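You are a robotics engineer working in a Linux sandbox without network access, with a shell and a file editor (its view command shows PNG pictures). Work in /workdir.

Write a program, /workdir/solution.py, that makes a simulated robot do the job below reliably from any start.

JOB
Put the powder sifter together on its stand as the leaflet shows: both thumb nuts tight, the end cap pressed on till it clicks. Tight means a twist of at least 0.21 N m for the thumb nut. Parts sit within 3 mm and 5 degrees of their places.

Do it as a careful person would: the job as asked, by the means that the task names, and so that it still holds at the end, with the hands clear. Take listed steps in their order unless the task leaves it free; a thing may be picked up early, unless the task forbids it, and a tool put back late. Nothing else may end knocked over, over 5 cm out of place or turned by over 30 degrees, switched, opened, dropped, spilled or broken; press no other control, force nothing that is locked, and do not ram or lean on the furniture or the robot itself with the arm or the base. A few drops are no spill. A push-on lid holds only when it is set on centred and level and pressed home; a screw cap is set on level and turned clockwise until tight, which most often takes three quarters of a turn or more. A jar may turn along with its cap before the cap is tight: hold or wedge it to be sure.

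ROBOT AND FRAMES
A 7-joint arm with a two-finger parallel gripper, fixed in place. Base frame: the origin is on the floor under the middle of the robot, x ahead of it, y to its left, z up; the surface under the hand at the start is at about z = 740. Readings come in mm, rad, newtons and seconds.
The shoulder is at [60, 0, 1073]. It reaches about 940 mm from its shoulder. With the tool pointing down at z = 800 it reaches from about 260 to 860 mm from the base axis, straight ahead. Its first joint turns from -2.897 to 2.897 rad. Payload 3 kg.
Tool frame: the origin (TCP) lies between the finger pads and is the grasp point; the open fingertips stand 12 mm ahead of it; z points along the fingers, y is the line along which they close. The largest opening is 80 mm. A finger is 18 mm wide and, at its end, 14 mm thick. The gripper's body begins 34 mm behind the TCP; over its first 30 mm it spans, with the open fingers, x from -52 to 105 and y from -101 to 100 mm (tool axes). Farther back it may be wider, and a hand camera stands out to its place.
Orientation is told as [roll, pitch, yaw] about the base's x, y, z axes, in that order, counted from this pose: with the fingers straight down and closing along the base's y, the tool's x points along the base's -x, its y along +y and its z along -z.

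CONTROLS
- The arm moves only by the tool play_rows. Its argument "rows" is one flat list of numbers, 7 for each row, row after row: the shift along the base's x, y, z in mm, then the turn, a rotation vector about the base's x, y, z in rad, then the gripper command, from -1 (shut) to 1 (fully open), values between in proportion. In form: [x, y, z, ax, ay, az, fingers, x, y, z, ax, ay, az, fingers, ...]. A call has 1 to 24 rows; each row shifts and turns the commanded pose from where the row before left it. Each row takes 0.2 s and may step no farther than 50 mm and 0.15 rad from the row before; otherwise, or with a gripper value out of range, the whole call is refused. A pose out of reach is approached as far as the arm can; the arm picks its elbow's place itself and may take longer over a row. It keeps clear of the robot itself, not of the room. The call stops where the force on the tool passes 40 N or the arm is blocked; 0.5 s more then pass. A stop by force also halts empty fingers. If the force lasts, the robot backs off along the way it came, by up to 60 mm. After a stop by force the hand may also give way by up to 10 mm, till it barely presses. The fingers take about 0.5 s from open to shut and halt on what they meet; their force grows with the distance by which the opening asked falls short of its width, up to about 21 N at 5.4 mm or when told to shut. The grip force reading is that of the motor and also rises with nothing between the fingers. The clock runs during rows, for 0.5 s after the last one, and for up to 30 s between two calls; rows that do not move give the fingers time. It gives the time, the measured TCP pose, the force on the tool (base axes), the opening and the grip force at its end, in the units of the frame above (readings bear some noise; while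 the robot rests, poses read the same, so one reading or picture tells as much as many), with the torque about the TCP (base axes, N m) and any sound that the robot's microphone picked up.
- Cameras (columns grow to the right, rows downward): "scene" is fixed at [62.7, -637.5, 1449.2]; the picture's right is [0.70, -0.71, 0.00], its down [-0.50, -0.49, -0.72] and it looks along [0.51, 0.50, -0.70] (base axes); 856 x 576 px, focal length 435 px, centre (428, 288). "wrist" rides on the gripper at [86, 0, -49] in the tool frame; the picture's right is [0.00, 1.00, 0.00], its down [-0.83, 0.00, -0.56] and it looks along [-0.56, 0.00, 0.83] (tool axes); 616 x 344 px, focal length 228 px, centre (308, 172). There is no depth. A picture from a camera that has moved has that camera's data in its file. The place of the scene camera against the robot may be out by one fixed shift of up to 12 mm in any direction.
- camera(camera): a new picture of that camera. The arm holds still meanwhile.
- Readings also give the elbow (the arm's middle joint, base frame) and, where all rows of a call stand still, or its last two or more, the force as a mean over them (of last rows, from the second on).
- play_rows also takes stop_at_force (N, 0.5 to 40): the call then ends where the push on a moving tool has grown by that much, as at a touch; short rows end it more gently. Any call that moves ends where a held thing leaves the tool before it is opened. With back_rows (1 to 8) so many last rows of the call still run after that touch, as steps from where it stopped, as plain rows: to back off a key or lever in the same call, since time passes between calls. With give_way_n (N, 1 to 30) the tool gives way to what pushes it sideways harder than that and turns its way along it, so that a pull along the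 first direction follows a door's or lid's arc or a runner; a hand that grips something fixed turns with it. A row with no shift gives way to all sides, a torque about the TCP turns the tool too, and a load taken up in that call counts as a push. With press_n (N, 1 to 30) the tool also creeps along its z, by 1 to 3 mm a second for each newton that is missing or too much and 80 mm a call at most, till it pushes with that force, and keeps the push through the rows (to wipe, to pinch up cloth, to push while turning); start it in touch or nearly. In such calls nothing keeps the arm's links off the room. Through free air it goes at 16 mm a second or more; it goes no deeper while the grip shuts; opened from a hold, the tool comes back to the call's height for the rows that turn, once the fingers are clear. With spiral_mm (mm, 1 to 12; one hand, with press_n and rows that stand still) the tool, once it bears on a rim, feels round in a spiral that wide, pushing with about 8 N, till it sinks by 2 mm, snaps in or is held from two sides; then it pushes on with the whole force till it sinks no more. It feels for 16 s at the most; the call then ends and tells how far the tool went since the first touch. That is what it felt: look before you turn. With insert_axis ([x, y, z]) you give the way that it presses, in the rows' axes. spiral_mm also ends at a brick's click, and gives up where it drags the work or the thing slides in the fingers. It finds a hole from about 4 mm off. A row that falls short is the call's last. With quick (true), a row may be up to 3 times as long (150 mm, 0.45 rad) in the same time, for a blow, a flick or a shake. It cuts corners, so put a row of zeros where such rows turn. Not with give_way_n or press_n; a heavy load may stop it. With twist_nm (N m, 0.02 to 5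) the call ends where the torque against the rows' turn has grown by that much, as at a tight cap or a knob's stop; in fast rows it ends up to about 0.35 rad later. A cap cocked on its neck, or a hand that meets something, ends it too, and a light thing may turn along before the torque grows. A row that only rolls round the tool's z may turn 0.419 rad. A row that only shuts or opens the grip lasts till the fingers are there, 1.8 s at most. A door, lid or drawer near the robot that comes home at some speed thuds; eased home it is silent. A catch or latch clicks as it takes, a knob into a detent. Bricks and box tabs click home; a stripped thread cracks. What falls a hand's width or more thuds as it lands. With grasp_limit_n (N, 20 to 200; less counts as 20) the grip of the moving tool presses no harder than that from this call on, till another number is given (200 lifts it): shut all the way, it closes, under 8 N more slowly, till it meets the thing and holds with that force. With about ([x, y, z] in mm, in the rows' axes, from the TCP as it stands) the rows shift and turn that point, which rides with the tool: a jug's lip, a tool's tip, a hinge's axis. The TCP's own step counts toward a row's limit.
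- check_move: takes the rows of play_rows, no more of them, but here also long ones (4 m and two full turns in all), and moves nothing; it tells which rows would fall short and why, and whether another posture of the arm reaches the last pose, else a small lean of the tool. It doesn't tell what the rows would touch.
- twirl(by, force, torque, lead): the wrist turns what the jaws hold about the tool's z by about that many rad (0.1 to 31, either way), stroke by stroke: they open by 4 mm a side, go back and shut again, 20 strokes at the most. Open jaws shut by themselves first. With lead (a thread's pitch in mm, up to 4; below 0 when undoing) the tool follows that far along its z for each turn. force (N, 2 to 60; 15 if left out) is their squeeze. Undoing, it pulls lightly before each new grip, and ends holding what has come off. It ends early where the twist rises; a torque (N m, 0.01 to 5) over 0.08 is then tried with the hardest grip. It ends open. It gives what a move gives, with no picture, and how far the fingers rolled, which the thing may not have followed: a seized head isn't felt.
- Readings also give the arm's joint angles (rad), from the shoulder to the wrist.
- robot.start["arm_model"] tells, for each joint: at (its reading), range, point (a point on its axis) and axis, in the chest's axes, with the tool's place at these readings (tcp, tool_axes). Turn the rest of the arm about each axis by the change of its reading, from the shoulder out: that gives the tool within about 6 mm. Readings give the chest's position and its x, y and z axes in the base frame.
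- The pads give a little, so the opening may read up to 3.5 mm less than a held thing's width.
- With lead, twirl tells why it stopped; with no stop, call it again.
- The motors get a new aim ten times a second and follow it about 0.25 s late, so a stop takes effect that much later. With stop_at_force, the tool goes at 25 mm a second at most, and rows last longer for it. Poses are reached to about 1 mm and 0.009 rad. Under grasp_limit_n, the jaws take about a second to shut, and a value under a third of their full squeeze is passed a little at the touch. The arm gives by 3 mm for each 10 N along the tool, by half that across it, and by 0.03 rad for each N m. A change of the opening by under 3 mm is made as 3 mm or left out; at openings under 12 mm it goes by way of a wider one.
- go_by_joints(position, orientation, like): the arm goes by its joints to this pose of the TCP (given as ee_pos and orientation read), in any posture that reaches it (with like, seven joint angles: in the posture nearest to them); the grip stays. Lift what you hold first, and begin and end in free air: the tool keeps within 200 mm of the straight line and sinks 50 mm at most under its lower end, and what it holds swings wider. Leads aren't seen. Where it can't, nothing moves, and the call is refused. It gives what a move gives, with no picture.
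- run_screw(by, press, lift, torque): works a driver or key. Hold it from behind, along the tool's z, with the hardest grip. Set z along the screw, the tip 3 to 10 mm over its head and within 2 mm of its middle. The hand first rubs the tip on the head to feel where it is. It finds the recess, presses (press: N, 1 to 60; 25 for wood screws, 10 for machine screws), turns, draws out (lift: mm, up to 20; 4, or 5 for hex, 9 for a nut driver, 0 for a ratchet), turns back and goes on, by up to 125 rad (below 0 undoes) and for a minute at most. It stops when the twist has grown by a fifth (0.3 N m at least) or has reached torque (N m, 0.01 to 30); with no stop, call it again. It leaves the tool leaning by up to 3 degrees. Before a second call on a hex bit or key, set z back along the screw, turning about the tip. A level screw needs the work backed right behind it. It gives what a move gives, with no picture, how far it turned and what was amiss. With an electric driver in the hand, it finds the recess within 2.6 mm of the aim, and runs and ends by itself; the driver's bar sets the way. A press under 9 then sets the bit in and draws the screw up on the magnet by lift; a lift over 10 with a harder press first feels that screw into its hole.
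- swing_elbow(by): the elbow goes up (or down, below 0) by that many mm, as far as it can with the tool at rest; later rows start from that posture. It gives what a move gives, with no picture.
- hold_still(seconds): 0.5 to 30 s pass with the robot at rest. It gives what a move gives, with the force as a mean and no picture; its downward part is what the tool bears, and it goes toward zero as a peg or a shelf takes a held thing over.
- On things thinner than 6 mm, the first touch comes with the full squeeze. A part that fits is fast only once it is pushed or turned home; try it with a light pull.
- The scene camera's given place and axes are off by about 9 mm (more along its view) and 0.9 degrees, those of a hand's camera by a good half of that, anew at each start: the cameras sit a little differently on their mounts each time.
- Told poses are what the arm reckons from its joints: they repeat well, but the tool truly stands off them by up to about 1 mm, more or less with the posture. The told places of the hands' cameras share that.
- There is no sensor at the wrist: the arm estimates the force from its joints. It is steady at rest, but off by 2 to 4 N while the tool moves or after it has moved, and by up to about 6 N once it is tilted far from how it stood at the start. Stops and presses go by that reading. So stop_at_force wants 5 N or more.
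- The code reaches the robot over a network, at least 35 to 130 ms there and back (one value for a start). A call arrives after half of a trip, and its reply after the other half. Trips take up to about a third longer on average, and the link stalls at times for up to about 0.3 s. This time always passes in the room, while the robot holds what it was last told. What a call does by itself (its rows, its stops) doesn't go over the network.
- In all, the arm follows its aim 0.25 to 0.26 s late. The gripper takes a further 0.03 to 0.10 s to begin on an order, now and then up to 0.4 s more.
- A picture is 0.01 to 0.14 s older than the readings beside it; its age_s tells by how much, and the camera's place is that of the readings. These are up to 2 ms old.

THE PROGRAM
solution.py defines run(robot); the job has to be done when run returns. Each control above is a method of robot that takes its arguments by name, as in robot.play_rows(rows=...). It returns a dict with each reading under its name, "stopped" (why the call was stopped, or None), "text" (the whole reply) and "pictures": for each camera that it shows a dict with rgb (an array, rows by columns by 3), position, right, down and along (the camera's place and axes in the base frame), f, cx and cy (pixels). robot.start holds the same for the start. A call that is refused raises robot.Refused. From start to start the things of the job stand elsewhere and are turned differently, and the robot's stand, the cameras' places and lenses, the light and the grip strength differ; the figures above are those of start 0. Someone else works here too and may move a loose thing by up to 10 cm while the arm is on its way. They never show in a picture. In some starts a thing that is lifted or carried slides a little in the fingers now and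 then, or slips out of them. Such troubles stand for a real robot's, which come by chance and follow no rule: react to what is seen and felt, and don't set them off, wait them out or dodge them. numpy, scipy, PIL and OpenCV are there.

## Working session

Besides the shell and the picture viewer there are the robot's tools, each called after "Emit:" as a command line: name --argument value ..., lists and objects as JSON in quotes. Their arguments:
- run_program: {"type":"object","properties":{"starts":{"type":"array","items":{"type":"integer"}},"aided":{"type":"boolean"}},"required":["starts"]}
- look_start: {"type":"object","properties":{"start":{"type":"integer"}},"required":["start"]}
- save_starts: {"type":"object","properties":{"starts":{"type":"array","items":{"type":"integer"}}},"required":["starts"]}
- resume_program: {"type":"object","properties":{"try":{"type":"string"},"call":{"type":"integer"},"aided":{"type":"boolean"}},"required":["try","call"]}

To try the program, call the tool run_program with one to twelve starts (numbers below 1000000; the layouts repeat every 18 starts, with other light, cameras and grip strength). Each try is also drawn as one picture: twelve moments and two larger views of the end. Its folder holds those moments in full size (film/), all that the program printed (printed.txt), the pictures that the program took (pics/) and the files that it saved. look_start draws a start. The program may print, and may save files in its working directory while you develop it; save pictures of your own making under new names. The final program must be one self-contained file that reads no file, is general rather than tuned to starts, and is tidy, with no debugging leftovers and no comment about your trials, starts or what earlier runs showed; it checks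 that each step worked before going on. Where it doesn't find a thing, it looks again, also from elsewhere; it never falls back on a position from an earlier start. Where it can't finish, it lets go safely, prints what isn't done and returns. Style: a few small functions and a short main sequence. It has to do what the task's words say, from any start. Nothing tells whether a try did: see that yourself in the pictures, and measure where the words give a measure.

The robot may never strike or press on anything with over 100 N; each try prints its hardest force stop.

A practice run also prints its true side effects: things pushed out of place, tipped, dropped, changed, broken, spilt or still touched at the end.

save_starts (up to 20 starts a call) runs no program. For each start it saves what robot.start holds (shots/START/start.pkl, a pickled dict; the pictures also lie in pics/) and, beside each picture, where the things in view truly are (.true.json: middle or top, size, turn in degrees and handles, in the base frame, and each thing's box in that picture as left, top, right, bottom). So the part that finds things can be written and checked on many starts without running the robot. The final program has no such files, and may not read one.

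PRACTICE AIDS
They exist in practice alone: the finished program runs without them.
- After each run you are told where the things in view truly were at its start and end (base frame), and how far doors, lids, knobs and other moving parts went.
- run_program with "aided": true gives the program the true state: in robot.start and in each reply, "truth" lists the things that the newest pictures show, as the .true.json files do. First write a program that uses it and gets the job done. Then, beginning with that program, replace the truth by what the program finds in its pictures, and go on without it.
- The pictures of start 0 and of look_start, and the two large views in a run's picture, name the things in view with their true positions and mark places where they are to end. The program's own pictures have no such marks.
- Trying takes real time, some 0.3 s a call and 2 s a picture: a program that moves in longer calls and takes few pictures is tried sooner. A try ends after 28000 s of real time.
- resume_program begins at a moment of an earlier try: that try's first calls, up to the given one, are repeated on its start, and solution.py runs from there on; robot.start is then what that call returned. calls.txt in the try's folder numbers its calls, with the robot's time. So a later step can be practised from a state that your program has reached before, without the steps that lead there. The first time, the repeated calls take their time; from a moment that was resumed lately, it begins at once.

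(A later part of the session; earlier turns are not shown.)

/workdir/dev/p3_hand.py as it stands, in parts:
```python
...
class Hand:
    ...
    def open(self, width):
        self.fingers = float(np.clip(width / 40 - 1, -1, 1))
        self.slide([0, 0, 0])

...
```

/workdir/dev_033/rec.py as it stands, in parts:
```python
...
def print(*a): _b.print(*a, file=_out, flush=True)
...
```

Emit:
run_program --starts '[182,183,184,185,186,187,188,189,190,191,192,193]'

```text
start 182: the program ran to its end; ended at 773 s after 284 calls; force stops 0; side effects: none; picture: runs/038_start182/film.png
truly, at the start (base frame, mm): catch cup middle [92.0, 491.0, 770.0], turned 50.0 degrees; hopper cradle middle [181.0, 752.0, 746.0], turned 117.0 degrees; sifter hopper middle [68.0, 637.0, 776.0], turned 27.0 degrees; sieve disc middle [526.0, 399.0, 759.0], turned -21.0 degrees; sifter paddle middle [466.0, 183.0, 788.0], turned -79.0 degrees; bridge bar middle [618.0, 425.0, 746.0], turned 136.0 degrees; sifter crank middle [428.0, 627.0, 759.0], turned -49.0 degrees; thumb nut middle [342.0, 569.0, 748.0], turned 159.0 degrees; thumb nut middle [184.0, 594.0, 748.0], turned -95.0 degrees; end cap middle [315.0, 313.0, 748.0], turned -143.0 degrees
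truly, at the end (base frame, mm): catch cup middle [289.0, 460.0, 782.0], turned 35.0 degrees; hopper cradle middle [290.0, 459.0, 851.0], turned 135.0 degrees; sifter hopper middle [290.0, 460.0, 864.0], turned 27.0 degrees; sieve disc middle [290.0, 460.0, 880.0], turned -6.0 degrees; bridge bar middle [290.0, 460.0, 911.0], turned 135.0 degrees; sifter crank middle [305.0, 445.0, 937.0], turned -44.0 degrees; thumb nut middle [233.0, 516.0, 925.0], turned -129.0 degrees; thumb nut middle [346.0, 403.0, 925.0], turned -150.0 degrees; end cap middle [290.0, 460.0, 939.0], turned -83.0 degrees; leaflet middle [524.0, 733.0, 873.0], turned -46.0 degrees
The sifter is put together.

start 183: the program ran to its end; ended at 746 s after 289 calls; force stops 0; side effects: none; picture: runs/038_start183/film.png
truly, at the start (base frame, mm): catch cup middle [418.0, 542.0, 770.0], turned -122.0 degrees; hopper cradle middle [230.0, 729.0, 746.0], turned 177.0 degrees; sifter hopper middle [91.0, 636.0, 776.0], turned 146.0 degrees; sieve disc middle [454.0, 396.0, 759.0], turned 65.0 degrees; sifter paddle middle [515.0, 271.0, 788.0], turned -50.0 degrees; bridge bar middle [618.0, 309.0, 746.0], turned 152.0 degrees; sifter crank middle [401.0, 300.0, 759.0], turned 45.0 degrees; thumb nut middle [318.0, 265.0, 748.0], turned 37.0 degrees; thumb nut middle [363.0, 362.0, 748.0], turned 169.0 degrees; end cap middle [160.0, 435.0, 748.0], turned 35.0 degrees; peg block middle [515.0, 271.0, 754.0], turned -50.0 degrees
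truly, at the end (base frame, mm): hopper cradle middle [290.0, 531.0, 851.0], turned 135.0 degrees; sifter hopper middle [290.0, 531.0, 864.0], turned 147.0 degrees; sieve disc middle [290.0, 531.0, 880.0], turned 36.0 degrees; bridge bar middle [290.0, 531.0, 911.0], turned -45.0 degrees; sifter crank middle [305.0, 516.0, 937.0], turned -45.0 degrees; thumb nut middle [233.0, 587.0, 925.0], turned 74.0 degrees; thumb nut middle [346.0, 474.0, 925.0], turned -146.0 degrees; end cap middle [290.0, 532.0, 939.0], turned 95.0 degrees; leaflet middle [507.0, 813.0, 873.0], turned -33.0 degrees
The sifter is put together.

start 184: the program ran to its end; ended at 741 s after 278 calls; force stops 0; side effects: none; picture: runs/038_start184/film.png
truly, at the start (base frame, mm): catch cup middle [18.0, 748.0, 770.0], turned 135.0 degrees; hopper cradle middle [379.0, 700.0, 746.0], turned 123.0 degrees; sifter hopper middle [205.0, 691.0, 776.0], turned -132.0 degrees; sieve disc middle [328.0, 387.0, 759.0], turned 71.0 degrees; sifter paddle middle [498.0, 208.0, 788.0], turned -61.0 degrees; bridge bar middle [560.0, 503.0, 746.0], turned 37.0 degrees; sifter crank middle [430.0, 330.0, 759.0], turned -158.0 degrees; thumb nut middle [177.0, 567.0, 748.0], turned 151.0 degrees; thumb nut middle [222.0, 596.0, 748.0], turned -128.0 degrees; end cap middle [467.0, 544.0, 748.0], turned 16.0 degrees
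truly, at the end (base frame, mm): catch cup middle [361.0, 530.0, 782.0], turned 120.0 degrees; hopper cradle middle [361.0, 531.0, 851.0], turned 135.0 degrees; sifter hopper middle [361.0, 531.0, 864.0], turned -118.0 degrees; sieve disc middle [360.0, 531.0, 880.0], turned 86.0 degrees; sifter paddle middle [360.0, 531.0, 902.0], turned -45.0 degrees; bridge bar middle [360.0, 531.0, 911.0], turned 135.0 degrees; sifter crank middle [375.0, 516.0, 937.0], turned -45.0 degrees; thumb nut middle [304.0, 587.0, 925.0], turned -155.0 degrees; thumb nut middle [417.0, 474.0, 925.0], turned -37.0 degrees; end cap middle [360.0, 531.0, 938.0], turned 166.0 degrees; leaflet middle [636.0, 764.0, 873.0], turned -50.0 degrees
The sifter is put together.

start 185: the program ran to its end; ended at 738 s after 284 calls; force stops 0; side effects: none; picture: runs/038_start185/film.png
truly, at the start (base frame, mm): catch cup middle [216.0, 406.0, 770.0], turned 173.0 degrees; hopper cradle middle [351.0, 693.0, 746.0], turned -45.0 degrees; sifter hopper middle [121.0, 678.0, 776.0], turned 131.0 degrees; sieve disc middle [364.0, 268.0, 759.0], turned 9.0 degrees; sifter paddle middle [537.0, 267.0, 788.0], turned -43.0 degrees; bridge bar middle [498.0, 562.0, 746.0], turned -81.0 degrees; sifter crank middle [566.0, 391.0, 759.0], turned -55.0 degrees; thumb nut middle [72.0, 753.0, 748.0], turned 131.0 degrees; thumb nut middle [383.0, 372.0, 748.0], turned 53.0 degrees; end cap middle [337.0, 597.0, 748.0], turned -93.0 degrees
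truly, at the end (base frame, mm): hopper cradle middle [289.0, 531.0, 851.0], turned -45.0 degrees; sifter hopper middle [289.0, 531.0, 864.0], turned 131.0 degrees; sieve disc middle [289.0, 530.0, 880.0], turned 23.0 degrees; bridge bar middle [290.0, 531.0, 911.0], turned -45.0 degrees; sifter crank middle [305.0, 515.0, 937.0], turned -45.0 degrees; thumb nut middle [233.0, 587.0, 925.0], turned 122.0 degrees; thumb nut middle [346.0, 474.0, 925.0], turned 89.0 degrees; end cap middle [290.0, 530.0, 938.0], turned -27.0 degrees
The sifter is put together.

start 186: the program ran to its end; ended at 780 s after 299 calls; force stops 0; side effects: none; picture: runs/038_start186/film.png
truly, at the start (base frame, mm): catch cup middle [176.0, 517.0, 770.0], turned 179.0 degrees; hopper cradle middle [229.0, 723.0, 746.0], turned -50.0 degrees; sifter hopper middle [51.0, 666.0, 776.0], turned -109.0 degrees; sieve disc middle [511.0, 486.0, 759.0], turned 171.0 degrees; sifter paddle middle [453.0, 265.0, 788.0], turned -14.0 degrees; bridge bar middle [694.0, 418.0, 746.0], turned 173.0 degrees; sifter crank middle [432.0, 666.0, 759.0], turned -36.0 degrees; thumb nut middle [189.0, 424.0, 748.0], turned 80.0 degrees; thumb nut middle [532.0, 371.0, 748.0], turned 19.0 degrees; end cap middle [327.0, 301.0, 748.0], turned 141.0 degrees
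truly, at the end (base frame, mm): hopper cradle middle [325.0, 496.0, 851.0], turned -45.0 degrees; sifter hopper middle [326.0, 495.0, 864.0], turned -110.0 degrees; sieve disc middle [326.0, 494.0, 880.0], turned -143.0 degrees; bridge bar middle [326.0, 495.0, 911.0], turned -45.0 degrees; sifter crank middle [342.0, 479.0, 937.0], turned -45.0 degrees; thumb nut middle [269.0, 552.0, 925.0], turned 126.0 degrees; thumb nut middle [382.0, 438.0, 925.0], turned -37.0 degrees; end cap middle [327.0, 494.0, 939.0], turned -158.0 degrees; peg block middle [453.0, 265.0, 754.0], turned -14.0 degrees; leaflet middle [577.0, 775.0, 873.0], turned -41.0 degrees
The sifter is put together.

start 187: the program ran to its end; ended at 809 s after 296 calls; force stops 0; side effects: none; picture: runs/038_start187/film.png
truly, at the start (base frame, mm): catch cup middle [263.0, 378.0, 770.0], turned -90.0 degrees; hopper cradle middle [359.0, 671.0, 746.0], turned 159.0 degrees; sifter hopper middle [181.0, 464.0, 776.0], turned -80.0 degrees; sieve disc middle [396.0, 254.0, 759.0], turned 29.0 degrees; sifter paddle middle [572.0, 336.0, 788.0], turned -80.0 degrees; bridge bar middle [621.0, 448.0, 746.0], turned -55.0 degrees; sifter crank middle [458.0, 193.0, 759.0], turned -142.0 degrees; thumb nut middle [149.0, 754.0, 748.0], turned 39.0 degrees; thumb nut middle [521.0, 410.0, 748.0], turned 27.0 degrees; end cap middle [613.0, 217.0, 748.0], turned 2.0 degrees
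truly, at the end (base frame, mm): catch cup middle [360.0, 461.0, 782.0], turned -75.0 degrees; hopper cradle middle [360.0, 460.0, 851.0], turned 135.0 degrees; sifter hopper middle [360.0, 460.0, 864.0], turned -64.0 degrees; sieve disc middle [361.0, 459.0, 880.0], turned 75.0 degrees; sifter paddle middle [361.0, 460.0, 902.0], turned -45.0 degrees; bridge bar middle [361.0, 460.0, 911.0], turned -45.0 degrees; sifter crank middle [377.0, 445.0, 937.0], turned -45.0 degrees; thumb nut middle [304.0, 516.0, 925.0], turned 44.0 degrees; thumb nut middle [417.0, 403.0, 925.0], turned -136.0 degrees; end cap middle [362.0, 460.0, 939.0], turned 92.0 degrees; peg block middle [572.0, 336.0, 754.0], turned -80.0 degrees; leaflet middle [577.0, 747.0, 873.0], turned -46.0 degrees
The sifter is put together.

start 188: the program ran to its end; ended at 889 s after 354 calls; force stops 0; side effects: none; picture: runs/038_start188/film.png
truly, at the start (base frame, mm): catch cup middle [200.0, 364.0, 770.0], turned 141.0 degrees; hopper cradle middle [256.0, 612.0, 746.0], turned 18.0 degrees; sifter hopper middle [73.0, 511.0, 776.0], turned 135.0 degrees; sieve disc middle [727.0, 245.0, 759.0], turned -12.0 degrees; sifter paddle middle [494.0, 256.0, 788.0], turned -32.0 degrees; bridge bar middle [621.0, 373.0, 746.0], turned 131.0 degrees; sifter crank middle [491.0, 526.0, 759.0], turned 81.0 degrees; thumb nut middle [313.0, 281.0, 748.0], turned -65.0 degrees; thumb nut middle [420.0, 556.0, 748.0], turned 38.0 degrees; end cap middle [599.0, 151.0, 748.0], turned -25.0 degrees
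truly, at the end (base frame, mm): catch cup middle [325.0, 424.0, 782.0], turned -144.0 degrees; hopper cradle middle [325.0, 425.0, 851.0], turned 135.0 degrees; sifter hopper middle [326.0, 424.0, 864.0], turned 135.0 degrees; sieve disc middle [325.0, 423.0, 880.0], turned 33.0 degrees; sifter paddle middle [326.0, 424.0, 902.0], turned -45.0 degrees; bridge bar middle [326.0, 424.0, 911.0], turned 135.0 degrees; sifter crank middle [341.0, 409.0, 937.0], turned -45.0 degrees; thumb nut middle [382.0, 368.0, 925.0], turned 5.0 degrees; thumb nut middle [269.0, 481.0, 925.0], turned 44.0 degrees; end cap middle [326.0, 423.0, 939.0], turned 64.0 degrees; peg block middle [494.0, 256.0, 754.0], turned -32.0 degrees; leaflet middle [611.0, 634.0, 873.0], turned -48.0 degrees
The sifter is put together.

start 189: the program ran to its end; ended at 774 s after 291 calls; force stops 1, the hardest at 40 N; side effects: none; picture: runs/038_start189/film.png
truly, at the start (base frame, mm): catch cup middle [75.0, 577.0, 770.0], turned 123.0 degrees; hopper cradle middle [180.0, 773.0, 746.0], turned -43.0 degrees; sifter hopper middle [-3.0, 688.0, 776.0], turned 171.0 degrees; sieve disc middle [465.0, 490.0, 759.0], turned 121.0 degrees; sifter paddle middle [425.0, 133.0, 788.0], turned -35.0 degrees; bridge bar middle [668.0, 243.0, 746.0], turned 64.0 degrees; sifter crank middle [399.0, 597.0, 759.0], turned -155.0 degrees; thumb nut middle [95.0, 485.0, 748.0], turned -171.0 degrees; thumb nut middle [333.0, 675.0, 748.0], turned 146.0 degrees; end cap middle [507.0, 395.0, 748.0], turned 32.0 degrees
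truly, at the end (base frame, mm): catch cup middle [290.0, 460.0, 782.0], turned 168.0 degrees; hopper cradle middle [290.0, 459.0, 851.0], turned -46.0 degrees; sifter hopper middle [290.0, 460.0, 864.0], turned 171.0 degrees; sieve disc middle [289.0, 459.0, 880.0], turned 137.0 degrees; sifter paddle middle [289.0, 460.0, 902.0], turned -45.0 degrees; bridge bar middle [289.0, 460.0, 911.0], turned 135.0 degrees; sifter crank middle [305.0, 445.0, 937.0], turned -45.0 degrees; thumb nut middle [233.0, 516.0, 925.0], turned 176.0 degrees; thumb nut middle [346.0, 403.0, 925.0], turned -166.0 degrees; end cap middle [289.0, 460.0, 939.0], turned 109.0 degrees; leaflet middle [521.0, 692.0, 873.0], turned -45.0 degrees
The sifter is put together.

start 190: the program ran to its end; ended at 772 s after 292 calls; force stops 0; side effects: none; picture: runs/038_start190/film.png
truly, at the start (base frame, mm): catch cup middle [41.0, 575.0, 770.0], turned -126.0 degrees; hopper cradle middle [248.0, 759.0, 746.0], turned 163.0 degrees; sifter hopper middle [69.0, 848.0, 776.0], turned 22.0 degrees; sieve disc middle [317.0, 369.0, 759.0], turned -50.0 degrees; sifter paddle middle [488.0, 285.0, 788.0], turned -46.0 degrees; bridge bar middle [495.0, 433.0, 746.0], turned -47.0 degrees; sifter crank middle [402.0, 596.0, 759.0], turned -90.0 degrees; thumb nut middle [111.0, 602.0, 748.0], turned 51.0 degrees; thumb nut middle [153.0, 533.0, 748.0], turned -118.0 degrees; end cap middle [387.0, 451.0, 748.0], turned -163.0 degrees
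truly, at the end (base frame, mm): catch cup middle [255.0, 566.0, 782.0], turned -81.0 degrees; hopper cradle middle [255.0, 566.0, 851.0], turned -45.0 degrees; sifter hopper middle [255.0, 566.0, 864.0], turned -9.0 degrees; sieve disc middle [254.0, 565.0, 880.0], turned -36.0 degrees; sifter paddle middle [254.0, 565.0, 902.0], turned -44.0 degrees; bridge bar middle [254.0, 566.0, 911.0], turned -45.0 degrees; sifter crank middle [269.0, 550.0, 937.0], turned -44.0 degrees; thumb nut middle [198.0, 622.0, 925.0], turned 146.0 degrees; thumb nut middle [311.0, 509.0, 925.0], turned -42.0 degrees; end cap middle [254.0, 565.0, 939.0], turned 152.0 degrees; leaflet middle [442.0, 888.0, 873.0], turned -45.0 degrees
The sifter is put together.

start 191: the program ran to its end; ended at 756 s after 310 calls; force stops 0; side effects: none; picture: runs/038_start191/film.png
truly, at the start (base frame, mm): catch cup middle [22.0, 573.0, 770.0], turned 2.0 degrees; hopper cradle middle [171.0, 693.0, 746.0], turned -118.0 degrees; sifter hopper middle [74.0, 827.0, 776.0], turned -90.0 degrees; sieve disc middle [427.0, 543.0, 759.0], turned -53.0 degrees; sifter paddle middle [467.0, 223.0, 788.0], turned -57.0 degrees; bridge bar middle [611.0, 307.0, 746.0], turned 98.0 degrees; sifter crank middle [180.0, 365.0, 759.0], turned -75.0 degrees; thumb nut middle [342.0, 597.0, 748.0], turned -96.0 degrees; thumb nut middle [281.0, 305.0, 748.0], turned -122.0 degrees; end cap middle [527.0, 141.0, 748.0], turned -165.0 degrees
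truly, at the end (base frame, mm): catch cup middle [255.0, 495.0, 782.0], turned -13.0 degrees; hopper cradle middle [254.0, 495.0, 851.0], turned 135.0 degrees; sifter hopper middle [254.0, 495.0, 864.0], turned -134.0 degrees; sieve disc middle [255.0, 495.0, 880.0], turned -53.0 degrees; bridge bar middle [255.0, 495.0, 911.0], turned 135.0 degrees; sifter crank middle [271.0, 480.0, 937.0], turned -45.0 degrees; thumb nut middle [311.0, 438.0, 925.0], turned -178.0 degrees; thumb nut middle [198.0, 552.0, 925.0], turned -97.0 degrees; end cap middle [255.0, 495.0, 939.0], turned -75.0 degrees; leaflet middle [513.0, 766.0, 873.0], turned -43.0 degrees
The sifter is put together.

start 192: the program ran to its end; ended at 946 s after 357 calls; force stops 0; side effects: none; picture: runs/038_start192/film.png
truly, at the start (base frame, mm): catch cup middle [105.0, 508.0, 770.0], turned -119.0 degrees; hopper cradle middle [240.0, 812.0, 746.0], turned -49.0 degrees; sifter hopper middle [47.0, 822.0, 776.0], turned 129.0 degrees; sieve disc middle [320.0, 273.0, 759.0], turned -32.0 degrees; sifter paddle middle [540.0, 262.0, 788.0], turned -35.0 degrees; bridge bar middle [639.0, 451.0, 746.0], turned 25.0 degrees; sifter crank middle [501.0, 529.0, 759.0], turned -122.0 degrees; thumb nut middle [191.0, 454.0, 748.0], turned 162.0 degrees; thumb nut middle [376.0, 604.0, 748.0], turned -57.0 degrees; end cap middle [321.0, 386.0, 748.0], turned -57.0 degrees
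truly, at the end (base frame, mm): hopper cradle middle [325.0, 495.0, 851.0], turned -45.0 degrees; sifter hopper middle [325.0, 495.0, 864.0], turned 70.0 degrees; sieve disc middle [326.0, 495.0, 880.0], turned -121.0 degrees; bridge bar middle [325.0, 494.0, 911.0], turned 135.0 degrees; sifter crank middle [340.0, 480.0, 937.0], turned -47.0 degrees; thumb nut middle [268.0, 552.0, 925.0], turned -136.0 degrees; thumb nut middle [382.0, 439.0, 925.0], turned -158.0 degrees; end cap middle [326.0, 496.0, 939.0], turned -11.0 degrees; leaflet middle [492.0, 800.0, 873.0], turned -46.0 degrees
The sifter is put together.

start 193: the program ran to its end; ended at 706 s after 279 calls; force stops 0; side effects: none; picture: runs/038_start193/film.png
truly, at the start (base frame, mm): catch cup middle [620.0, 132.0, 770.0], turned 88.0 degrees; hopper cradle middle [627.0, 460.0, 746.0], turned 122.0 degrees; sifter hopper middle [391.0, 347.0, 776.0], turned 92.0 degrees; sieve disc middle [394.0, 28.0, 759.0], turned -86.0 degrees; sifter paddle middle [538.0, -24.0, 788.0], turned -87.0 degrees; bridge bar middle [780.0, -46.0, 746.0], turned 13.0 degrees; sifter crank middle [717.0, 195.0, 759.0], turned -119.0 degrees; thumb nut middle [368.0, 458.0, 748.0], turned -52.0 degrees; thumb nut middle [394.0, 128.0, 748.0], turned -136.0 degrees; end cap middle [430.0, 202.0, 748.0], turned 18.0 degrees; peg block middle [538.0, -24.0, 754.0], turned -87.0 degrees
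truly, at the end (base frame, mm): catch cup middle [531.0, 220.0, 782.0], turned 179.0 degrees; hopper cradle middle [531.0, 220.0, 851.0], turned 90.0 degrees; sifter hopper middle [530.0, 220.0, 864.0], turned 91.0 degrees; sieve disc middle [530.0, 220.0, 880.0], turned -161.0 degrees; sifter paddle middle [530.0, 220.0, 902.0], turned -90.0 degrees; bridge bar middle [529.0, 220.0, 911.0], turned 90.0 degrees; sifter crank middle [530.0, 199.0, 937.0], turned -90.0 degrees; thumb nut middle [530.0, 300.0, 925.0], turned -75.0 degrees; thumb nut middle [530.0, 140.0, 925.0], turned -121.0 degrees; end cap middle [530.0, 220.0, 939.0], turned 93.0 degrees; peg block middle [538.0, -24.0, 754.0], turned -87.0 degrees; leaflet middle [885.0, 273.0, 873.0], turned -87.0 degrees
The sifter is put together.
```

```bash
cd /workdir; ls runs/038_start189; grep -n -i "force\|stop" runs/038_start189/calls.txt | grep -v stop_at_force | head -20; head -c 600 runs/038_start189/calls.txt; cat dev/calls.py; cat runs/038_start189/printed.txt
```

```text
calls.txt
film
film.png
pics
printed.txt
solution.py
1 9.3 s play_rows
2 10.2 s go_by_joints
3 11.8 s play_rows
4 11.8 s camera
5 17.3 s play_rows
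6 17.4 s camera
7 23.8 s play_rows
8 23.9 s camera
9 28.8 s play_rows
10 28.8 s camera
11 34.1 s play_rows
12 34.2 s camera
13 42.8 s play_rows
14 43.8 s play_rows
15 43.8 s camera
16 51.0 s play_rows
17 51.0 s camera
18 58.6 s play_rows
19 58.7 s camera
20 67.3 s play_rows
21 67.3 s camera
22 73.5 s play_rows
23 73.6 s camera
24 84.1 s play_rows
25 86.5 s play_rows
26 86.5 s camera
27 94.5 s play_rows
28 94.6 s camera
29 100.7 s play_rows
30 100.7 s camera
31 109.3 s play_rows
32 109.3 s camera
33 12import pickle,sys
L=pickle.load(open(sys.argv[1]+'/rec.pkl','rb'))
for i in eval(sys.argv[2]):
    n,kw,r=L[i]
    print(i,n,len(kw.get('rows',[]))//7,{k:v for k,v in kw.items() if k!='rows'},*[r.get(k,'') for k in ('ee_pos','orientation','ft_force','gripper_width','joint angles')],(r.get('stopped') or '')[:110],r.get('heard') or '')
The sifter is put together.
```

View /workdir/runs/038_start189/film.png

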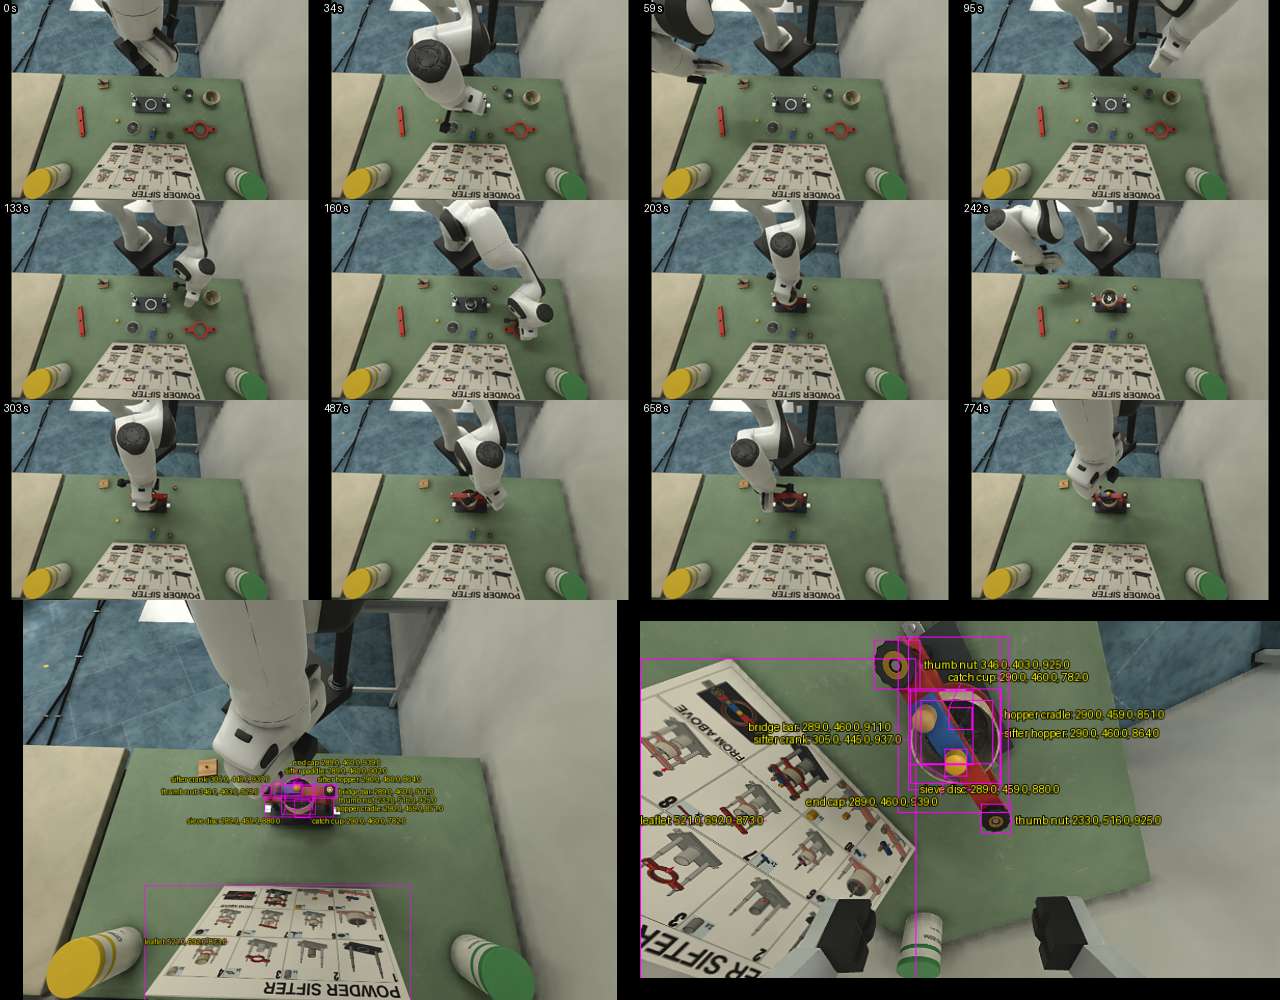

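```bash
cd /workdir; python3 - <<'E'
L=[l.split() for l in open('runs/038_start189/calls.txt')]
prev=0;out=[]
for l in L:
    t=float(l[1]); out.append(f"{l[0]}:{l[3][:4] if l[3]!='play_rows' else ''}{t-prev:.1f}"+(' '+' '.join(l[4:]) if len(l)>4 else '')); prev=t
print(' '.join(out))
E
ls runs/038_start189/pics | head -5; ls runs/038_start189/pics | wc -l; cat runs/038_start189/pics/$(ls runs/038_start189/pics | grep json | sed -n 20p); cat dev/rec.py
```

```text
1:9.3 2:go_b0.9 3:1.6 4:came0.0 5:5.5 6:came0.1 7:6.4 8:came0.1 9:4.9 10:came0.0 11:5.3 12:came0.1 13:8.6 14:1.0 15:came0.0 16:7.2 17:came0.0 18:7.6 19:came0.1 20:8.6 21:came0.0 22:6.2 23:came0.1 24:10.5 25:2.4 26:came0.0 27:8.0 28:came0.1 29:6.1 30:came0.0 31:8.6 32:came0.0 33:17.2 34:came0.1 35:2.1 36:came0.0 37:0.9 38:0.8 39:0.7 40:2.2 41:1.3 42:1.4 43:came0.1 44:5.9 45:1.1 46:came0.1 47:1.1 48:2.6 49:came0.0 50:1.7 51:1.2 52:came0.0 53:4.0 54:came0.0 55:1.9 56:came0.1 57:1.0 58:0.8 59:2.1 60:1.4 61:1.3 62:came0.1 63:4.6 64:came0.0 65:1.3 66:0.8 67:0.7 68:0.8 69:5.4 70:5.0 71:came0.1 72:1.9 73:1.2 74:came0.0 75:3.9 76:swin1.2 77:came0.0 78:1.6 79:came0.0 80:1.0 81:2.1 82:1.4 83:1.3 84:came0.1 85:5.7 86:came0.0 87:1.4 88:0.8 89:3.1 90:came0.1 91:2.1 92:1.1 93:came0.1 94:2.7 95:3.0 96:came0.0 97:2.3 98:came0.0 99:1.0 100:2.1 101:1.4 102:1.3 103:came0.1 104:3.2 105:came0.1 106:1.3 107:5.4 108:came0.0 109:1.6 110:1.1 111:came0.1 112:1.4 113:2.9 114:came0.1 115:1.5 116:came0.1 117:1.0 118:0.8 119:0.8 120:2.3 121:1.4 122:1.4 123:came0.0 124:5.4 125:came0.1 126:1.5 127:0.8 128:4.7 129:came0.1 130:2.6 131:1.2 132:came0.0 133:1.3 134:3.8 135:swin0.9 136:came0.0 137:2.0 138:came0.0 139:1.0 140:0.8 141:2.1 142:1.4 143:1.4 144:came0.0 145:5.0 146:came0.1 147:1.5 148:0.7 149:0.9 150:0.8 151:5.3 152:1.8 153:came0.0 154:1.8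 155:1.2 156:came0.0 157:1.5 158:2.8 159:came0.0 160:1.4 161:came0.1 162:0.9 163:0.8 164:0.7 165:2.2 166:1.6 167:1.3 168:came0.0 169:4.5 170:came0.0 171:1.6 172:0.8 173:0.8 174:2.3 175:came0.1 176:1.8 177:1.4 178:0.7 179:0.8 180:0.8 181:0.7 182:twir61.8 183:twir60.1 184:twir33.1 185:1.6 186:0.7 187:1.4 188:0.8 189:0.7 190:0.8 191:0.7 192:1.4 193:1.1 194:came0.1 195:1.4 196:3.4 197:swin1.0 198:came0.1 199:1.5 200:came0.1 201:2.1 202:came0.0 203:2.9 204:came0.1 205:1.7 206:came0.0 207:1.0 208:0.8 209:0.7 210:2.2 211:1.3 212:1.4 213:came0.0 214:6.1 215:came0.1 216:1.8 217:0.8 218:2.5 219:came0.0 220:2.2 221:1.4 222:0.8 223:0.7 224:0.8 225:0.7 226:0.8 227:twir61.8 228:twir59.6 229:twir33.3 230:1.4 231:0.7 232:0.8 233:0.8 234:0.8 235:1.7 236:1.2 237:came0.0 238:5.6 239:swin1.1 240:came0.1 241:1.5 242:came0.1 243:1.0 244:0.8 245:0.7 246:2.2 247:1.4 248:1.3 249:came0.0 250:5.8 251:came0.1 252:1.7 253:0.7 254:4.1 255:came0.0 256:1.8 257:1.2 258:came0.0 259:2.1 260:4.8 261:came0.1 262:1.4 263:came0.0 264:1.0 265:0.8 266:0.8 267:2.1 268:1.4 269:1.3 270:came0.1 271:5.8 272:came0.0 273:1.8 274:0.8 275:0.8 276:2.9 277:came0.0 278:1.8 279:1.2 280:1.3 281:0.8 282:0.7 283:0.8 284:0.7 285:2.2 286:1.3 287:1.1 288:1.6 289:1.1 290:came0.1 291:2.1
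000_scene.json
000_scene.png
000_wrist.json
000_wrist.png
005_wrist.json
158
{"position": [373.5, 437.4, 872.6], "right": [-0.2578, -0.9662, 0.0038], "down": [-0.7974, 0.215, 0.5639], "along": [-0.5456, 0.1423, -0.8259], "f": 228.3, "cx": 308.0, "cy": 172.0, "age_s": 0.037}

# ---- dev recorder
import pickle as _pk, traceback as _tb, builtins as _b
REPLAY = None
_out = open('log.txt', 'w')
def print(*a): _b.print(*a, file=_out, flush=True)
_recs = []
def note(*a):
    def f(v):
        if isinstance(v, (float, np.floating)): return f'{v:.2f}'
        if isinstance(v, (np.ndarray, list)): return '[' + ' '.join(f'{x:.1f}' if isinstance(v, np.ndarray) else f'{x:g}' for x in v) + ']'
        return str(v)
    print(f'{len(_recs[0].log) - 1:3d}' if _recs else '', *map(f, a))
import signal as _sig
def _bark(*a): raise RuntimeError('watchdog')
def _dog(t=240):
    try: _sig.signal(_sig.SIGVTALRM, _bark); _sig.setitimer(_sig.ITIMER_VIRTUAL, t)
    except Exception as e: print('no watchdog', e) if len(_recs[0].log) < 3 else None
class _Rec:
    def __init__(s, robot):
        s._r = robot; s.Refused = robot.Refused
        s.old = _pk.load(open('/workdir/runs/' + REPLAY[0] + '/rec.pkl', 'rb'))[:REPLAY[1] + 1] if REPLAY else []
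        s.start = s.old[0][2] if REPLAY else robot.start; s.log = [('start', {}, s.start)]
    def __getattr__(s, name):
        def f(**kw):
            if len(s.log) < len(s.old):
                assert s.old[len(s.log)][0] == name, (len(s.log), name)
                r = s.old[len(s.log)][2]
            else: r = getattr(s._r, name)(**kw)
            s.log.append((name, kw, r)); _dog()
            if len(s.log) > 1500: raise RuntimeError('too many calls')
            return r
        return f
_check_load = check_load
def check_load(bench):
    view = _check_load(bench); r = _recs[0].log[-1][2]; part = bench.load.part
    c = carry(view.hand @ bench.load.held, [(21 if part is CRANK else 0, 0, part.height / 2)])[0]
    ts = [t for t in r.get('truth') or [] if t['name'] == part.name]
    if ts:
        t = min(ts, key=lambda t: norm(t['centre'] - c)); note("    true-est (hand)", view.hand[:3, :3].T @ (t['centre'] - c), 'tilt', t.get('tilt'), 'est', np.degrees(lean_of(view.hand @ bench.load.held)))
    return view
_run = run
def run(robot):
    rec = _Rec(robot); _recs.append(rec)
    try: _run(rec)
    except Exception: print(_tb.format_exc())
    finally: _dog(0); _pk.dump(rec.log, open('rec.pkl', 'wb'))
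Hand.force = property(lambda self: np.array(self.reply["ft_force"]))
```

```bash
cd /workdir; cat > solution.py <<'E'
def run(robot):
    print(robot.start["text"][:700])
E
```

```text
(no output)
```

Emit:
resume_program --try "038_start189" --call 181

```text
start 189: the program ran to its end; ended at 332 s after 0 calls; force stops 0; side effects: none; picture: runs/039_start189/film.png
truly, at the start (base frame, mm): catch cup middle [75.0, 577.0, 770.0], turned 123.0 degrees; hopper cradle middle [180.0, 773.0, 746.0], turned -43.0 degrees; sifter hopper middle [-3.0, 688.0, 776.0], turned 171.0 degrees; sieve disc middle [465.0, 490.0, 759.0], turned 121.0 degrees; sifter paddle middle [425.0, 133.0, 788.0], turned -35.0 degrees; bridge bar middle [668.0, 243.0, 746.0], turned 64.0 degrees; sifter crank middle [399.0, 597.0, 759.0], turned -155.0 degrees; thumb nut middle [95.0, 485.0, 748.0], turned -171.0 degrees; thumb nut middle [333.0, 675.0, 748.0], turned 146.0 degrees; end cap middle [507.0, 395.0, 748.0], turned 32.0 degrees
truly, at the end (base frame, mm): catch cup middle [290.0, 460.0, 782.0], turned 168.0 degrees; hopper cradle middle [290.0, 459.0, 851.0], turned -46.0 degrees; sifter hopper middle [290.0, 460.0, 864.0], turned 171.0 degrees; sieve disc middle [289.0, 459.0, 880.0], turned 137.0 degrees; sifter paddle middle [290.0, 460.0, 902.0], turned -45.0 degrees; bridge bar middle [290.0, 460.0, 911.0], turned 135.0 degrees; sifter crank middle [399.0, 597.0, 759.0], turned -155.0 degrees; thumb nut middle [233.0, 516.0, 932.0], turned -153.0 degrees; thumb nut middle [333.0, 675.0, 748.0], turned 146.0 degrees; end cap middle [507.0, 395.0, 748.0], turned 32.0 degrees; leaflet middle [521.0, 692.0, 873.0], turned -45.0 degrees
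clock: 331.5
ee_pos: [234.0, 515.0, 941.9]
orientation: [-0.002, -0.002, 2.358]
ft_force: [0.1, 0.8, -1.4]
wrist_torque: [0.04, -0.04, 0.05]
gripper_width: 41.4
grip_force: 0.0
joint angles: [0.869, 0.173, 0.377, 2.225, -0.091, 0.756, -1.051]
elbow: [120.0, 119.0, 1371.1]
joints allow a turn about the tool's z of: [3.142, -2.618]
chest position: [-0.1, -0.1, 1073.1]
chest axes: [[1.0, 0.0, 0.0], [0.0, 1.0, 0.0], [0.0, 0.0, 1.0]]
```

Emit:
resume_program --try "038_start189" --call 229

```text
start 189: the program ran to its end; ended at 691 s after 0 calls; force stops 0; side effects: none; picture: runs/040_start189/film.png
truly, at the start (base frame, mm): catch cup middle [75.0, 577.0, 770.0], turned 123.0 degrees; hopper cradle middle [180.0, 773.0, 746.0], turned -43.0 degrees; sifter hopper middle [-3.0, 688.0, 776.0], turned 171.0 degrees; sieve disc middle [465.0, 490.0, 759.0], turned 121.0 degrees; sifter paddle middle [425.0, 133.0, 788.0], turned -35.0 degrees; bridge bar middle [668.0, 243.0, 746.0], turned 64.0 degrees; sifter crank middle [399.0, 597.0, 759.0], turned -155.0 degrees; thumb nut middle [95.0, 485.0, 748.0], turned -171.0 degrees; thumb nut middle [333.0, 675.0, 748.0], turned 146.0 degrees; end cap middle [507.0, 395.0, 748.0], turned 32.0 degrees
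truly, at the end (base frame, mm): catch cup middle [290.0, 460.0, 782.0], turned 168.0 degrees; hopper cradle middle [290.0, 459.0, 851.0], turned -46.0 degrees; sifter hopper middle [290.0, 460.0, 864.0], turned 171.0 degrees; sieve disc middle [289.0, 459.0, 880.0], turned 137.0 degrees; sifter paddle middle [290.0, 460.0, 902.0], turned -45.0 degrees; bridge bar middle [289.0, 460.0, 911.0], turned 135.0 degrees; sifter crank middle [399.0, 597.0, 759.0], turned -155.0 degrees; thumb nut middle [233.0, 516.0, 925.0], turned 176.0 degrees; thumb nut middle [346.0, 403.0, 925.0], turned -162.0 degrees; end cap middle [507.0, 395.0, 748.0], turned 32.0 degrees; peg block middle [425.0, 133.0, 754.0], turned -35.0 degrees; leaflet middle [521.0, 692.0, 873.0], turned -45.0 degrees
clock: 690.9
ee_pos: [347.1, 402.4, 934.4]
orientation: [0.003, 0.005, 2.646]
ft_force: [-2.5, 1.8, -0.2]
mean force: [-2.52, 1.91, -0.38]
wrist_torque: [-0.03, -0.32, -0.03]
gripper_width: 42.7
grip_force: 0.1
joint angles: [0.401, 0.059, 0.55, 2.398, -0.058, 0.696, -1.651]
elbow: [125.1, 74.0, 1384.0]
chest position: [-0.1, -0.1, 1073.1]
chest axes: [[1.0, 0.0, 0.0], [0.0, 1.0, 0.0], [0.0, 0.0, 1.0]]
fingers rolled: 3.648
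strokes: 4
stopped: the twist at the wrist rose to the torque asked for
```

Emit:
resume_program --try "038_start189" --call 286

```text
start 189: the program ran to its end; ended at 768 s after 0 calls; force stops 1, the hardest at 40 N; side effects: sf cap is still touched; picture: runs/041_start189/film.png
truly, at the start (base frame, mm): catch cup middle [75.0, 577.0, 770.0], turned 123.0 degrees; hopper cradle middle [180.0, 773.0, 746.0], turned -43.0 degrees; sifter hopper middle [-3.0, 688.0, 776.0], turned 171.0 degrees; sieve disc middle [465.0, 490.0, 759.0], turned 121.0 degrees; sifter paddle middle [425.0, 133.0, 788.0], turned -35.0 degrees; bridge bar middle [668.0, 243.0, 746.0], turned 64.0 degrees; sifter crank middle [399.0, 597.0, 759.0], turned -155.0 degrees; thumb nut middle [95.0, 485.0, 748.0], turned -171.0 degrees; thumb nut middle [333.0, 675.0, 748.0], turned 146.0 degrees; end cap middle [507.0, 395.0, 748.0], turned 32.0 degrees
truly, at the end (base frame, mm): catch cup middle [290.0, 460.0, 782.0], turned 168.0 degrees; hopper cradle middle [290.0, 459.0, 851.0], turned -46.0 degrees; sifter hopper middle [290.0, 460.0, 864.0], turned 171.0 degrees; sieve disc middle [289.0, 460.0, 880.0], turned 137.0 degrees; sifter paddle middle [290.0, 460.0, 902.0], turned -45.0 degrees; bridge bar middle [289.0, 460.0, 911.0], turned 135.0 degrees; sifter crank middle [305.0, 445.0, 937.0], turned -45.0 degrees; thumb nut middle [233.0, 516.0, 925.0], turned 176.0 degrees; thumb nut middle [346.0, 403.0, 925.0], turned -166.0 degrees; end cap middle [290.0, 461.0, 939.0], turned 109.0 degrees; leaflet middle [521.0, 692.0, 873.0], turned -45.0 degrees; peg block middle [425.0, 133.0, 754.0], turned -35.0 degrees
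clock: 768.3
ee_pos: [290.1, 459.7, 958.4]
orientation: [-0.009, -0.007, 1.833]
ft_force: [-2.9, 0.9, 12.8]
mean force: [-2.67, 1.09, 12.37]
wrist_torque: [-0.38, -0.2, -0.03]
gripper_width: 0.0
grip_force: 29.1
joint angles: [0.52, 0.063, 0.588, 2.325, -0.054, 0.756, -0.686]
elbow: [114.1, 84.0, 1384.0]
joints allow a turn about the tool's z of: [2.618, -2.967]
chest position: [-0.2, -0.3, 1073.1]
chest axes: [[1.0, 0.0, 0.0001], [0.0, 1.0, 0.0003], [-0.0001, -0.0003, 1.0]]
stops so far: 1, the hardest at 40 N
```

Emit:
resume_program --try "038_start189" --call 276

```text
start 189: the program ran to its end; ended at 758 s after 0 calls; force stops 1, the hardest at 40 N; side effects: sf cap is still touched; picture: runs/042_start189/film.png
truly, at the start (base frame, mm): catch cup middle [75.0, 577.0, 770.0], turned 123.0 degrees; hopper cradle middle [180.0, 773.0, 746.0], turned -43.0 degrees; sifter hopper middle [-3.0, 688.0, 776.0], turned 171.0 degrees; sieve disc middle [465.0, 490.0, 759.0], turned 121.0 degrees; sifter paddle middle [425.0, 133.0, 788.0], turned -35.0 degrees; bridge bar middle [668.0, 243.0, 746.0], turned 64.0 degrees; sifter crank middle [399.0, 597.0, 759.0], turned -155.0 degrees; thumb nut middle [95.0, 485.0, 748.0], turned -171.0 degrees; thumb nut middle [333.0, 675.0, 748.0], turned 146.0 degrees; end cap middle [507.0, 395.0, 748.0], turned 32.0 degrees
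truly, at the end (base frame, mm): catch cup middle [290.0, 460.0, 782.0], turned 168.0 degrees; hopper cradle middle [290.0, 459.0, 851.0], turned -46.0 degrees; sifter hopper middle [290.0, 460.0, 864.0], turned 171.0 degrees; sieve disc middle [289.0, 459.0, 880.0], turned 137.0 degrees; sifter paddle middle [290.0, 459.0, 902.0], turned -45.0 degrees; bridge bar middle [289.0, 460.0, 911.0], turned 135.0 degrees; sifter crank middle [305.0, 444.0, 937.0], turned -44.0 degrees; thumb nut middle [233.0, 516.0, 925.0], turned 176.0 degrees; thumb nut middle [346.0, 403.0, 925.0], turned -166.0 degrees; end cap middle [290.0, 458.0, 939.0], turned 122.0 degrees; leaflet middle [521.0, 692.0, 873.0], turned -45.0 degrees; peg block middle [425.0, 133.0, 754.0], turned -35.0 degrees
clock: 757.5
ee_pos: [290.5, 457.2, 946.8]
orientation: [0.009, 0.094, 1.831]
ft_force: [-2.2, 1.4, -0.8]
wrist_torque: [-0.06, -0.14, 0.12]
gripper_width: 16.5
grip_force: 37.0
joint angles: [0.539, 0.122, 0.581, 2.269, -0.162, 0.853, -0.599]
elbow: [129.0, 94.0, 1378.1]
joints allow a turn about the tool's z of: [2.618, -3.665]
chest position: [-0.1, -0.1, 1073.1]
chest axes: [[1.0, 0.0, 0.0], [0.0, 1.0, 0.0], [0.0, 0.0, 1.0]]
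stops so far: 1, the hardest at 40 N
stopped in row 12: the force on the tool changed by as much as was asked; the commanded pose now lies on the row's line, as far along as the tool got
```

Emit:
resume_program --try "038_start189" --call 254

```text
start 189: the program ran to its end; ended at 726 s after 0 calls; force stops 1, the hardest at 40 N; side effects: sf crank is still touched; picture: runs/043_start189/film.png
truly, at the start (base frame, mm): catch cup middle [75.0, 577.0, 770.0], turned 123.0 degrees; hopper cradle middle [180.0, 773.0, 746.0], turned -43.0 degrees; sifter hopper middle [-3.0, 688.0, 776.0], turned 171.0 degrees; sieve disc middle [465.0, 490.0, 759.0], turned 121.0 degrees; sifter paddle middle [425.0, 133.0, 788.0], turned -35.0 degrees; bridge bar middle [668.0, 243.0, 746.0], turned 64.0 degrees; sifter crank middle [399.0, 597.0, 759.0], turned -155.0 degrees; thumb nut middle [95.0, 485.0, 748.0], turned -171.0 degrees; thumb nut middle [333.0, 675.0, 748.0], turned 146.0 degrees; end cap middle [507.0, 395.0, 748.0], turned 32.0 degrees
truly, at the end (base frame, mm): catch cup middle [290.0, 460.0, 782.0], turned 168.0 degrees; hopper cradle middle [290.0, 459.0, 851.0], turned -46.0 degrees; sifter hopper middle [290.0, 460.0, 864.0], turned 171.0 degrees; sieve disc middle [289.0, 459.0, 880.0], turned 137.0 degrees; sifter paddle middle [289.0, 460.0, 902.0], turned -45.0 degrees; bridge bar middle [289.0, 460.0, 911.0], turned 135.0 degrees; sifter crank middle [304.0, 445.0, 937.0], turned -44.0 degrees; thumb nut middle [233.0, 516.0, 925.0], turned 176.0 degrees; thumb nut middle [346.0, 403.0, 925.0], turned -166.0 degrees; end cap middle [507.0, 395.0, 748.0], turned 32.0 degrees; leaflet middle [521.0, 692.0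, 873.0], turned -45.0 degrees; peg block middle [425.0, 133.0, 754.0], turned -35.0 degrees
clock: 726.5
ee_pos: [319.3, 430.0, 948.8]
orientation: [0.0, 0.124, 2.356]
ft_force: [-1.8, -0.6, 1.3]
wrist_torque: [0.13, -0.15, 0.1]
gripper_width: 14.7
grip_force: 37.0
joint angles: [0.644, 0.061, 0.414, 2.337, -0.202, 0.791, -1.155]
elbow: [116.0, 83.0, 1384.1]
joints allow a turn about the tool's z of: [3.142, -2.443]
chest position: [-0.1, -0.1, 1073.1]
chest axes: [[1.0, 0.0, 0.0], [0.0, 1.0, 0.0], [0.0, 0.0, 1.0]]
stops so far: 1, the hardest at 40 N
stopped in row 17: the force on the tool changed by as much as was asked; the commanded pose now lies on the row's line, as far along as the tool got
```

Emit:
resume_program --try "038_start189" --call 235

```text
start 189: the program ran to its end; ended at 697 s after 0 calls; force stops 1, the hardest at 40 N; side effects: none; picture: runs/044_start189/film.png
truly, at the start (base frame, mm): catch cup middle [75.0, 577.0, 770.0], turned 123.0 degrees; hopper cradle middle [180.0, 773.0, 746.0], turned -43.0 degrees; sifter hopper middle [-3.0, 688.0, 776.0], turned 171.0 degrees; sieve disc middle [465.0, 490.0, 759.0], turned 121.0 degrees; sifter paddle middle [425.0, 133.0, 788.0], turned -35.0 degrees; bridge bar middle [668.0, 243.0, 746.0], turned 64.0 degrees; sifter crank middle [399.0, 597.0, 759.0], turned -155.0 degrees; thumb nut middle [95.0, 485.0, 748.0], turned -171.0 degrees; thumb nut middle [333.0, 675.0, 748.0], turned 146.0 degrees; end cap middle [507.0, 395.0, 748.0], turned 32.0 degrees
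truly, at the end (base frame, mm): catch cup middle [290.0, 460.0, 782.0], turned 168.0 degrees; hopper cradle middle [290.0, 459.0, 851.0], turned -46.0 degrees; sifter hopper middle [290.0, 460.0, 864.0], turned 171.0 degrees; sieve disc middle [289.0, 459.0, 880.0], turned 137.0 degrees; sifter paddle middle [290.0, 460.0, 902.0], turned -45.0 degrees; bridge bar middle [289.0, 460.0, 911.0], turned 135.0 degrees; sifter crank middle [399.0, 597.0, 759.0], turned -155.0 degrees; thumb nut middle [233.0, 516.0, 925.0], turned 176.0 degrees; thumb nut middle [346.0, 403.0, 925.0], turned -166.0 degrees; end cap middle [507.0, 395.0, 748.0], turned 32.0 degrees; peg block middle [425.0, 133.0, 754.0], turned -35.0 degrees; leaflet middle [521.0, 692.0, 873.0], turned -45.0 degrees
clock: 697.1
ee_pos: [346.5, 403.2, 933.4]
orientation: [0.0, -0.004, 2.032]
ft_force: [-2.6, 0.4, -0.9]
mean force: [-2.65, 0.28, -0.84]
wrist_torque: [-0.04, -0.27, 0.02]
gripper_width: 42.6
grip_force: 0.1
joint angles: [0.424, 0.059, 0.527, 2.402, -0.042, 0.688, -1.051]
elbow: [125.1, 75.0, 1384.0]
joints allow a turn about the tool's z of: [3.142, -2.618]
chest position: [-0.1, -0.1, 1073.1]
chest axes: [[1.0, 0.0, 0.0], [0.0, 1.0, 0.0], [0.0, 0.0, 1.0]]
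stops so far: 1, the hardest at 40 N
```

Emit:
resume_program --try "038_start189" --call 231

```text
start 189: the program ran to its end; ended at 693 s after 0 calls; force stops 0; side effects: none; picture: runs/045_start189/film.png
truly, at the start (base frame, mm): catch cup middle [75.0, 577.0, 770.0], turned 123.0 degrees; hopper cradle middle [180.0, 773.0, 746.0], turned -43.0 degrees; sifter hopper middle [-3.0, 688.0, 776.0], turned 171.0 degrees; sieve disc middle [465.0, 490.0, 759.0], turned 121.0 degrees; sifter paddle middle [425.0, 133.0, 788.0], turned -35.0 degrees; bridge bar middle [668.0, 243.0, 746.0], turned 64.0 degrees; sifter crank middle [399.0, 597.0, 759.0], turned -155.0 degrees; thumb nut middle [95.0, 485.0, 748.0], turned -171.0 degrees; thumb nut middle [333.0, 675.0, 748.0], turned 146.0 degrees; end cap middle [507.0, 395.0, 748.0], turned 32.0 degrees
truly, at the end (base frame, mm): catch cup middle [290.0, 460.0, 782.0], turned 168.0 degrees; hopper cradle middle [290.0, 459.0, 851.0], turned -46.0 degrees; sifter hopper middle [290.0, 460.0, 864.0], turned 171.0 degrees; sieve disc middle [289.0, 459.0, 880.0], turned 137.0 degrees; sifter paddle middle [290.0, 460.0, 902.0], turned -45.0 degrees; bridge bar middle [289.0, 460.0, 911.0], turned 135.0 degrees; sifter crank middle [399.0, 597.0, 759.0], turned -155.0 degrees; thumb nut middle [233.0, 516.0, 925.0], turned 176.0 degrees; thumb nut middle [346.0, 403.0, 925.0], turned -162.0 degrees; end cap middle [507.0, 395.0, 748.0], turned 32.0 degrees; peg block middle [425.0, 133.0, 754.0], turned -35.0 degrees; leaflet middle [521.0, 692.0, 873.0], turned -45.0 degrees
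clock: 693.0
ee_pos: [346.0, 402.5, 933.4]
orientation: [0.0, -0.004, 2.155]
ft_force: [-2.0, 1.1, -0.2]
wrist_torque: [0.17, -0.2, -0.01]
gripper_width: 42.7
grip_force: 0.0
joint angles: [0.419, 0.058, 0.531, 2.405, -0.04, 0.686, -1.175]
elbow: [124.0, 74.0, 1384.1]
joints allow a turn about the tool's z of: [3.142, -2.443]
chest position: [-0.1, -0.1, 1073.1]
chest axes: [[1.0, 0.0, 0.0], [0.0, 1.0, 0.0], [0.0, 0.0, 1.0]]
```

Emit:
resume_program --try "038_start189" --call 232

```text
start 189: the program ran to its end; ended at 694 s after 0 calls; force stops 1, the hardest at 40 N; side effects: sf nut1 is still touched; picture: runs/046_start189/film.png
truly, at the start (base frame, mm): catch cup middle [75.0, 577.0, 770.0], turned 123.0 degrees; hopper cradle middle [180.0, 773.0, 746.0], turned -43.0 degrees; sifter hopper middle [-3.0, 688.0, 776.0], turned 171.0 degrees; sieve disc middle [465.0, 490.0, 759.0], turned 121.0 degrees; sifter paddle middle [425.0, 133.0, 788.0], turned -35.0 degrees; bridge bar middle [668.0, 243.0, 746.0], turned 64.0 degrees; sifter crank middle [399.0, 597.0, 759.0], turned -155.0 degrees; thumb nut middle [95.0, 485.0, 748.0], turned -171.0 degrees; thumb nut middle [333.0, 675.0, 748.0], turned 146.0 degrees; end cap middle [507.0, 395.0, 748.0], turned 32.0 degrees
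truly, at the end (base frame, mm): catch cup middle [290.0, 460.0, 782.0], turned 168.0 degrees; hopper cradle middle [290.0, 459.0, 851.0], turned -46.0 degrees; sifter hopper middle [290.0, 460.0, 864.0], turned 171.0 degrees; sieve disc middle [289.0, 459.0, 880.0], turned 137.0 degrees; sifter paddle middle [290.0, 460.0, 902.0], turned -45.0 degrees; bridge bar middle [289.0, 460.0, 911.0], turned 135.0 degrees; sifter crank middle [399.0, 597.0, 759.0], turned -155.0 degrees; thumb nut middle [233.0, 516.0, 925.0], turned 176.0 degrees; thumb nut middle [346.0, 403.0, 925.0], turned -162.0 degrees; end cap middle [507.0, 395.0, 748.0], turned 32.0 degrees; peg block middle [425.0, 133.0, 754.0], turned -35.0 degrees; leaflet middle [521.0, 692.0, 873.0], turned -45.0 degrees
clock: 693.8
ee_pos: [346.7, 402.8, 933.4]
orientation: [0.0, -0.005, 2.155]
ft_force: [1.2, 4.6, 0.3]
mean force: [-2.25, 1.2, 0.93]
wrist_torque: [0.24, -0.18, 0.0]
gripper_width: 27.4
grip_force: 37.3
joint angles: [0.419, 0.059, 0.531, 2.403, -0.04, 0.688, -1.175]
elbow: [125.1, 75.0, 1384.0]
joints allow a turn about the tool's z of: [3.142, -2.443]
chest position: [-0.1, -0.1, 1073.1]
chest axes: [[1.0, 0.0, 0.0], [0.0, 1.0, 0.0], [0.0, 0.0, 1.0]]
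stops so far: 1, the hardest at 40 N
stopped in row 1: the force on the tool passed its limit at 40 N (the readings are from after the stop); the commanded pose is now the measured one
```

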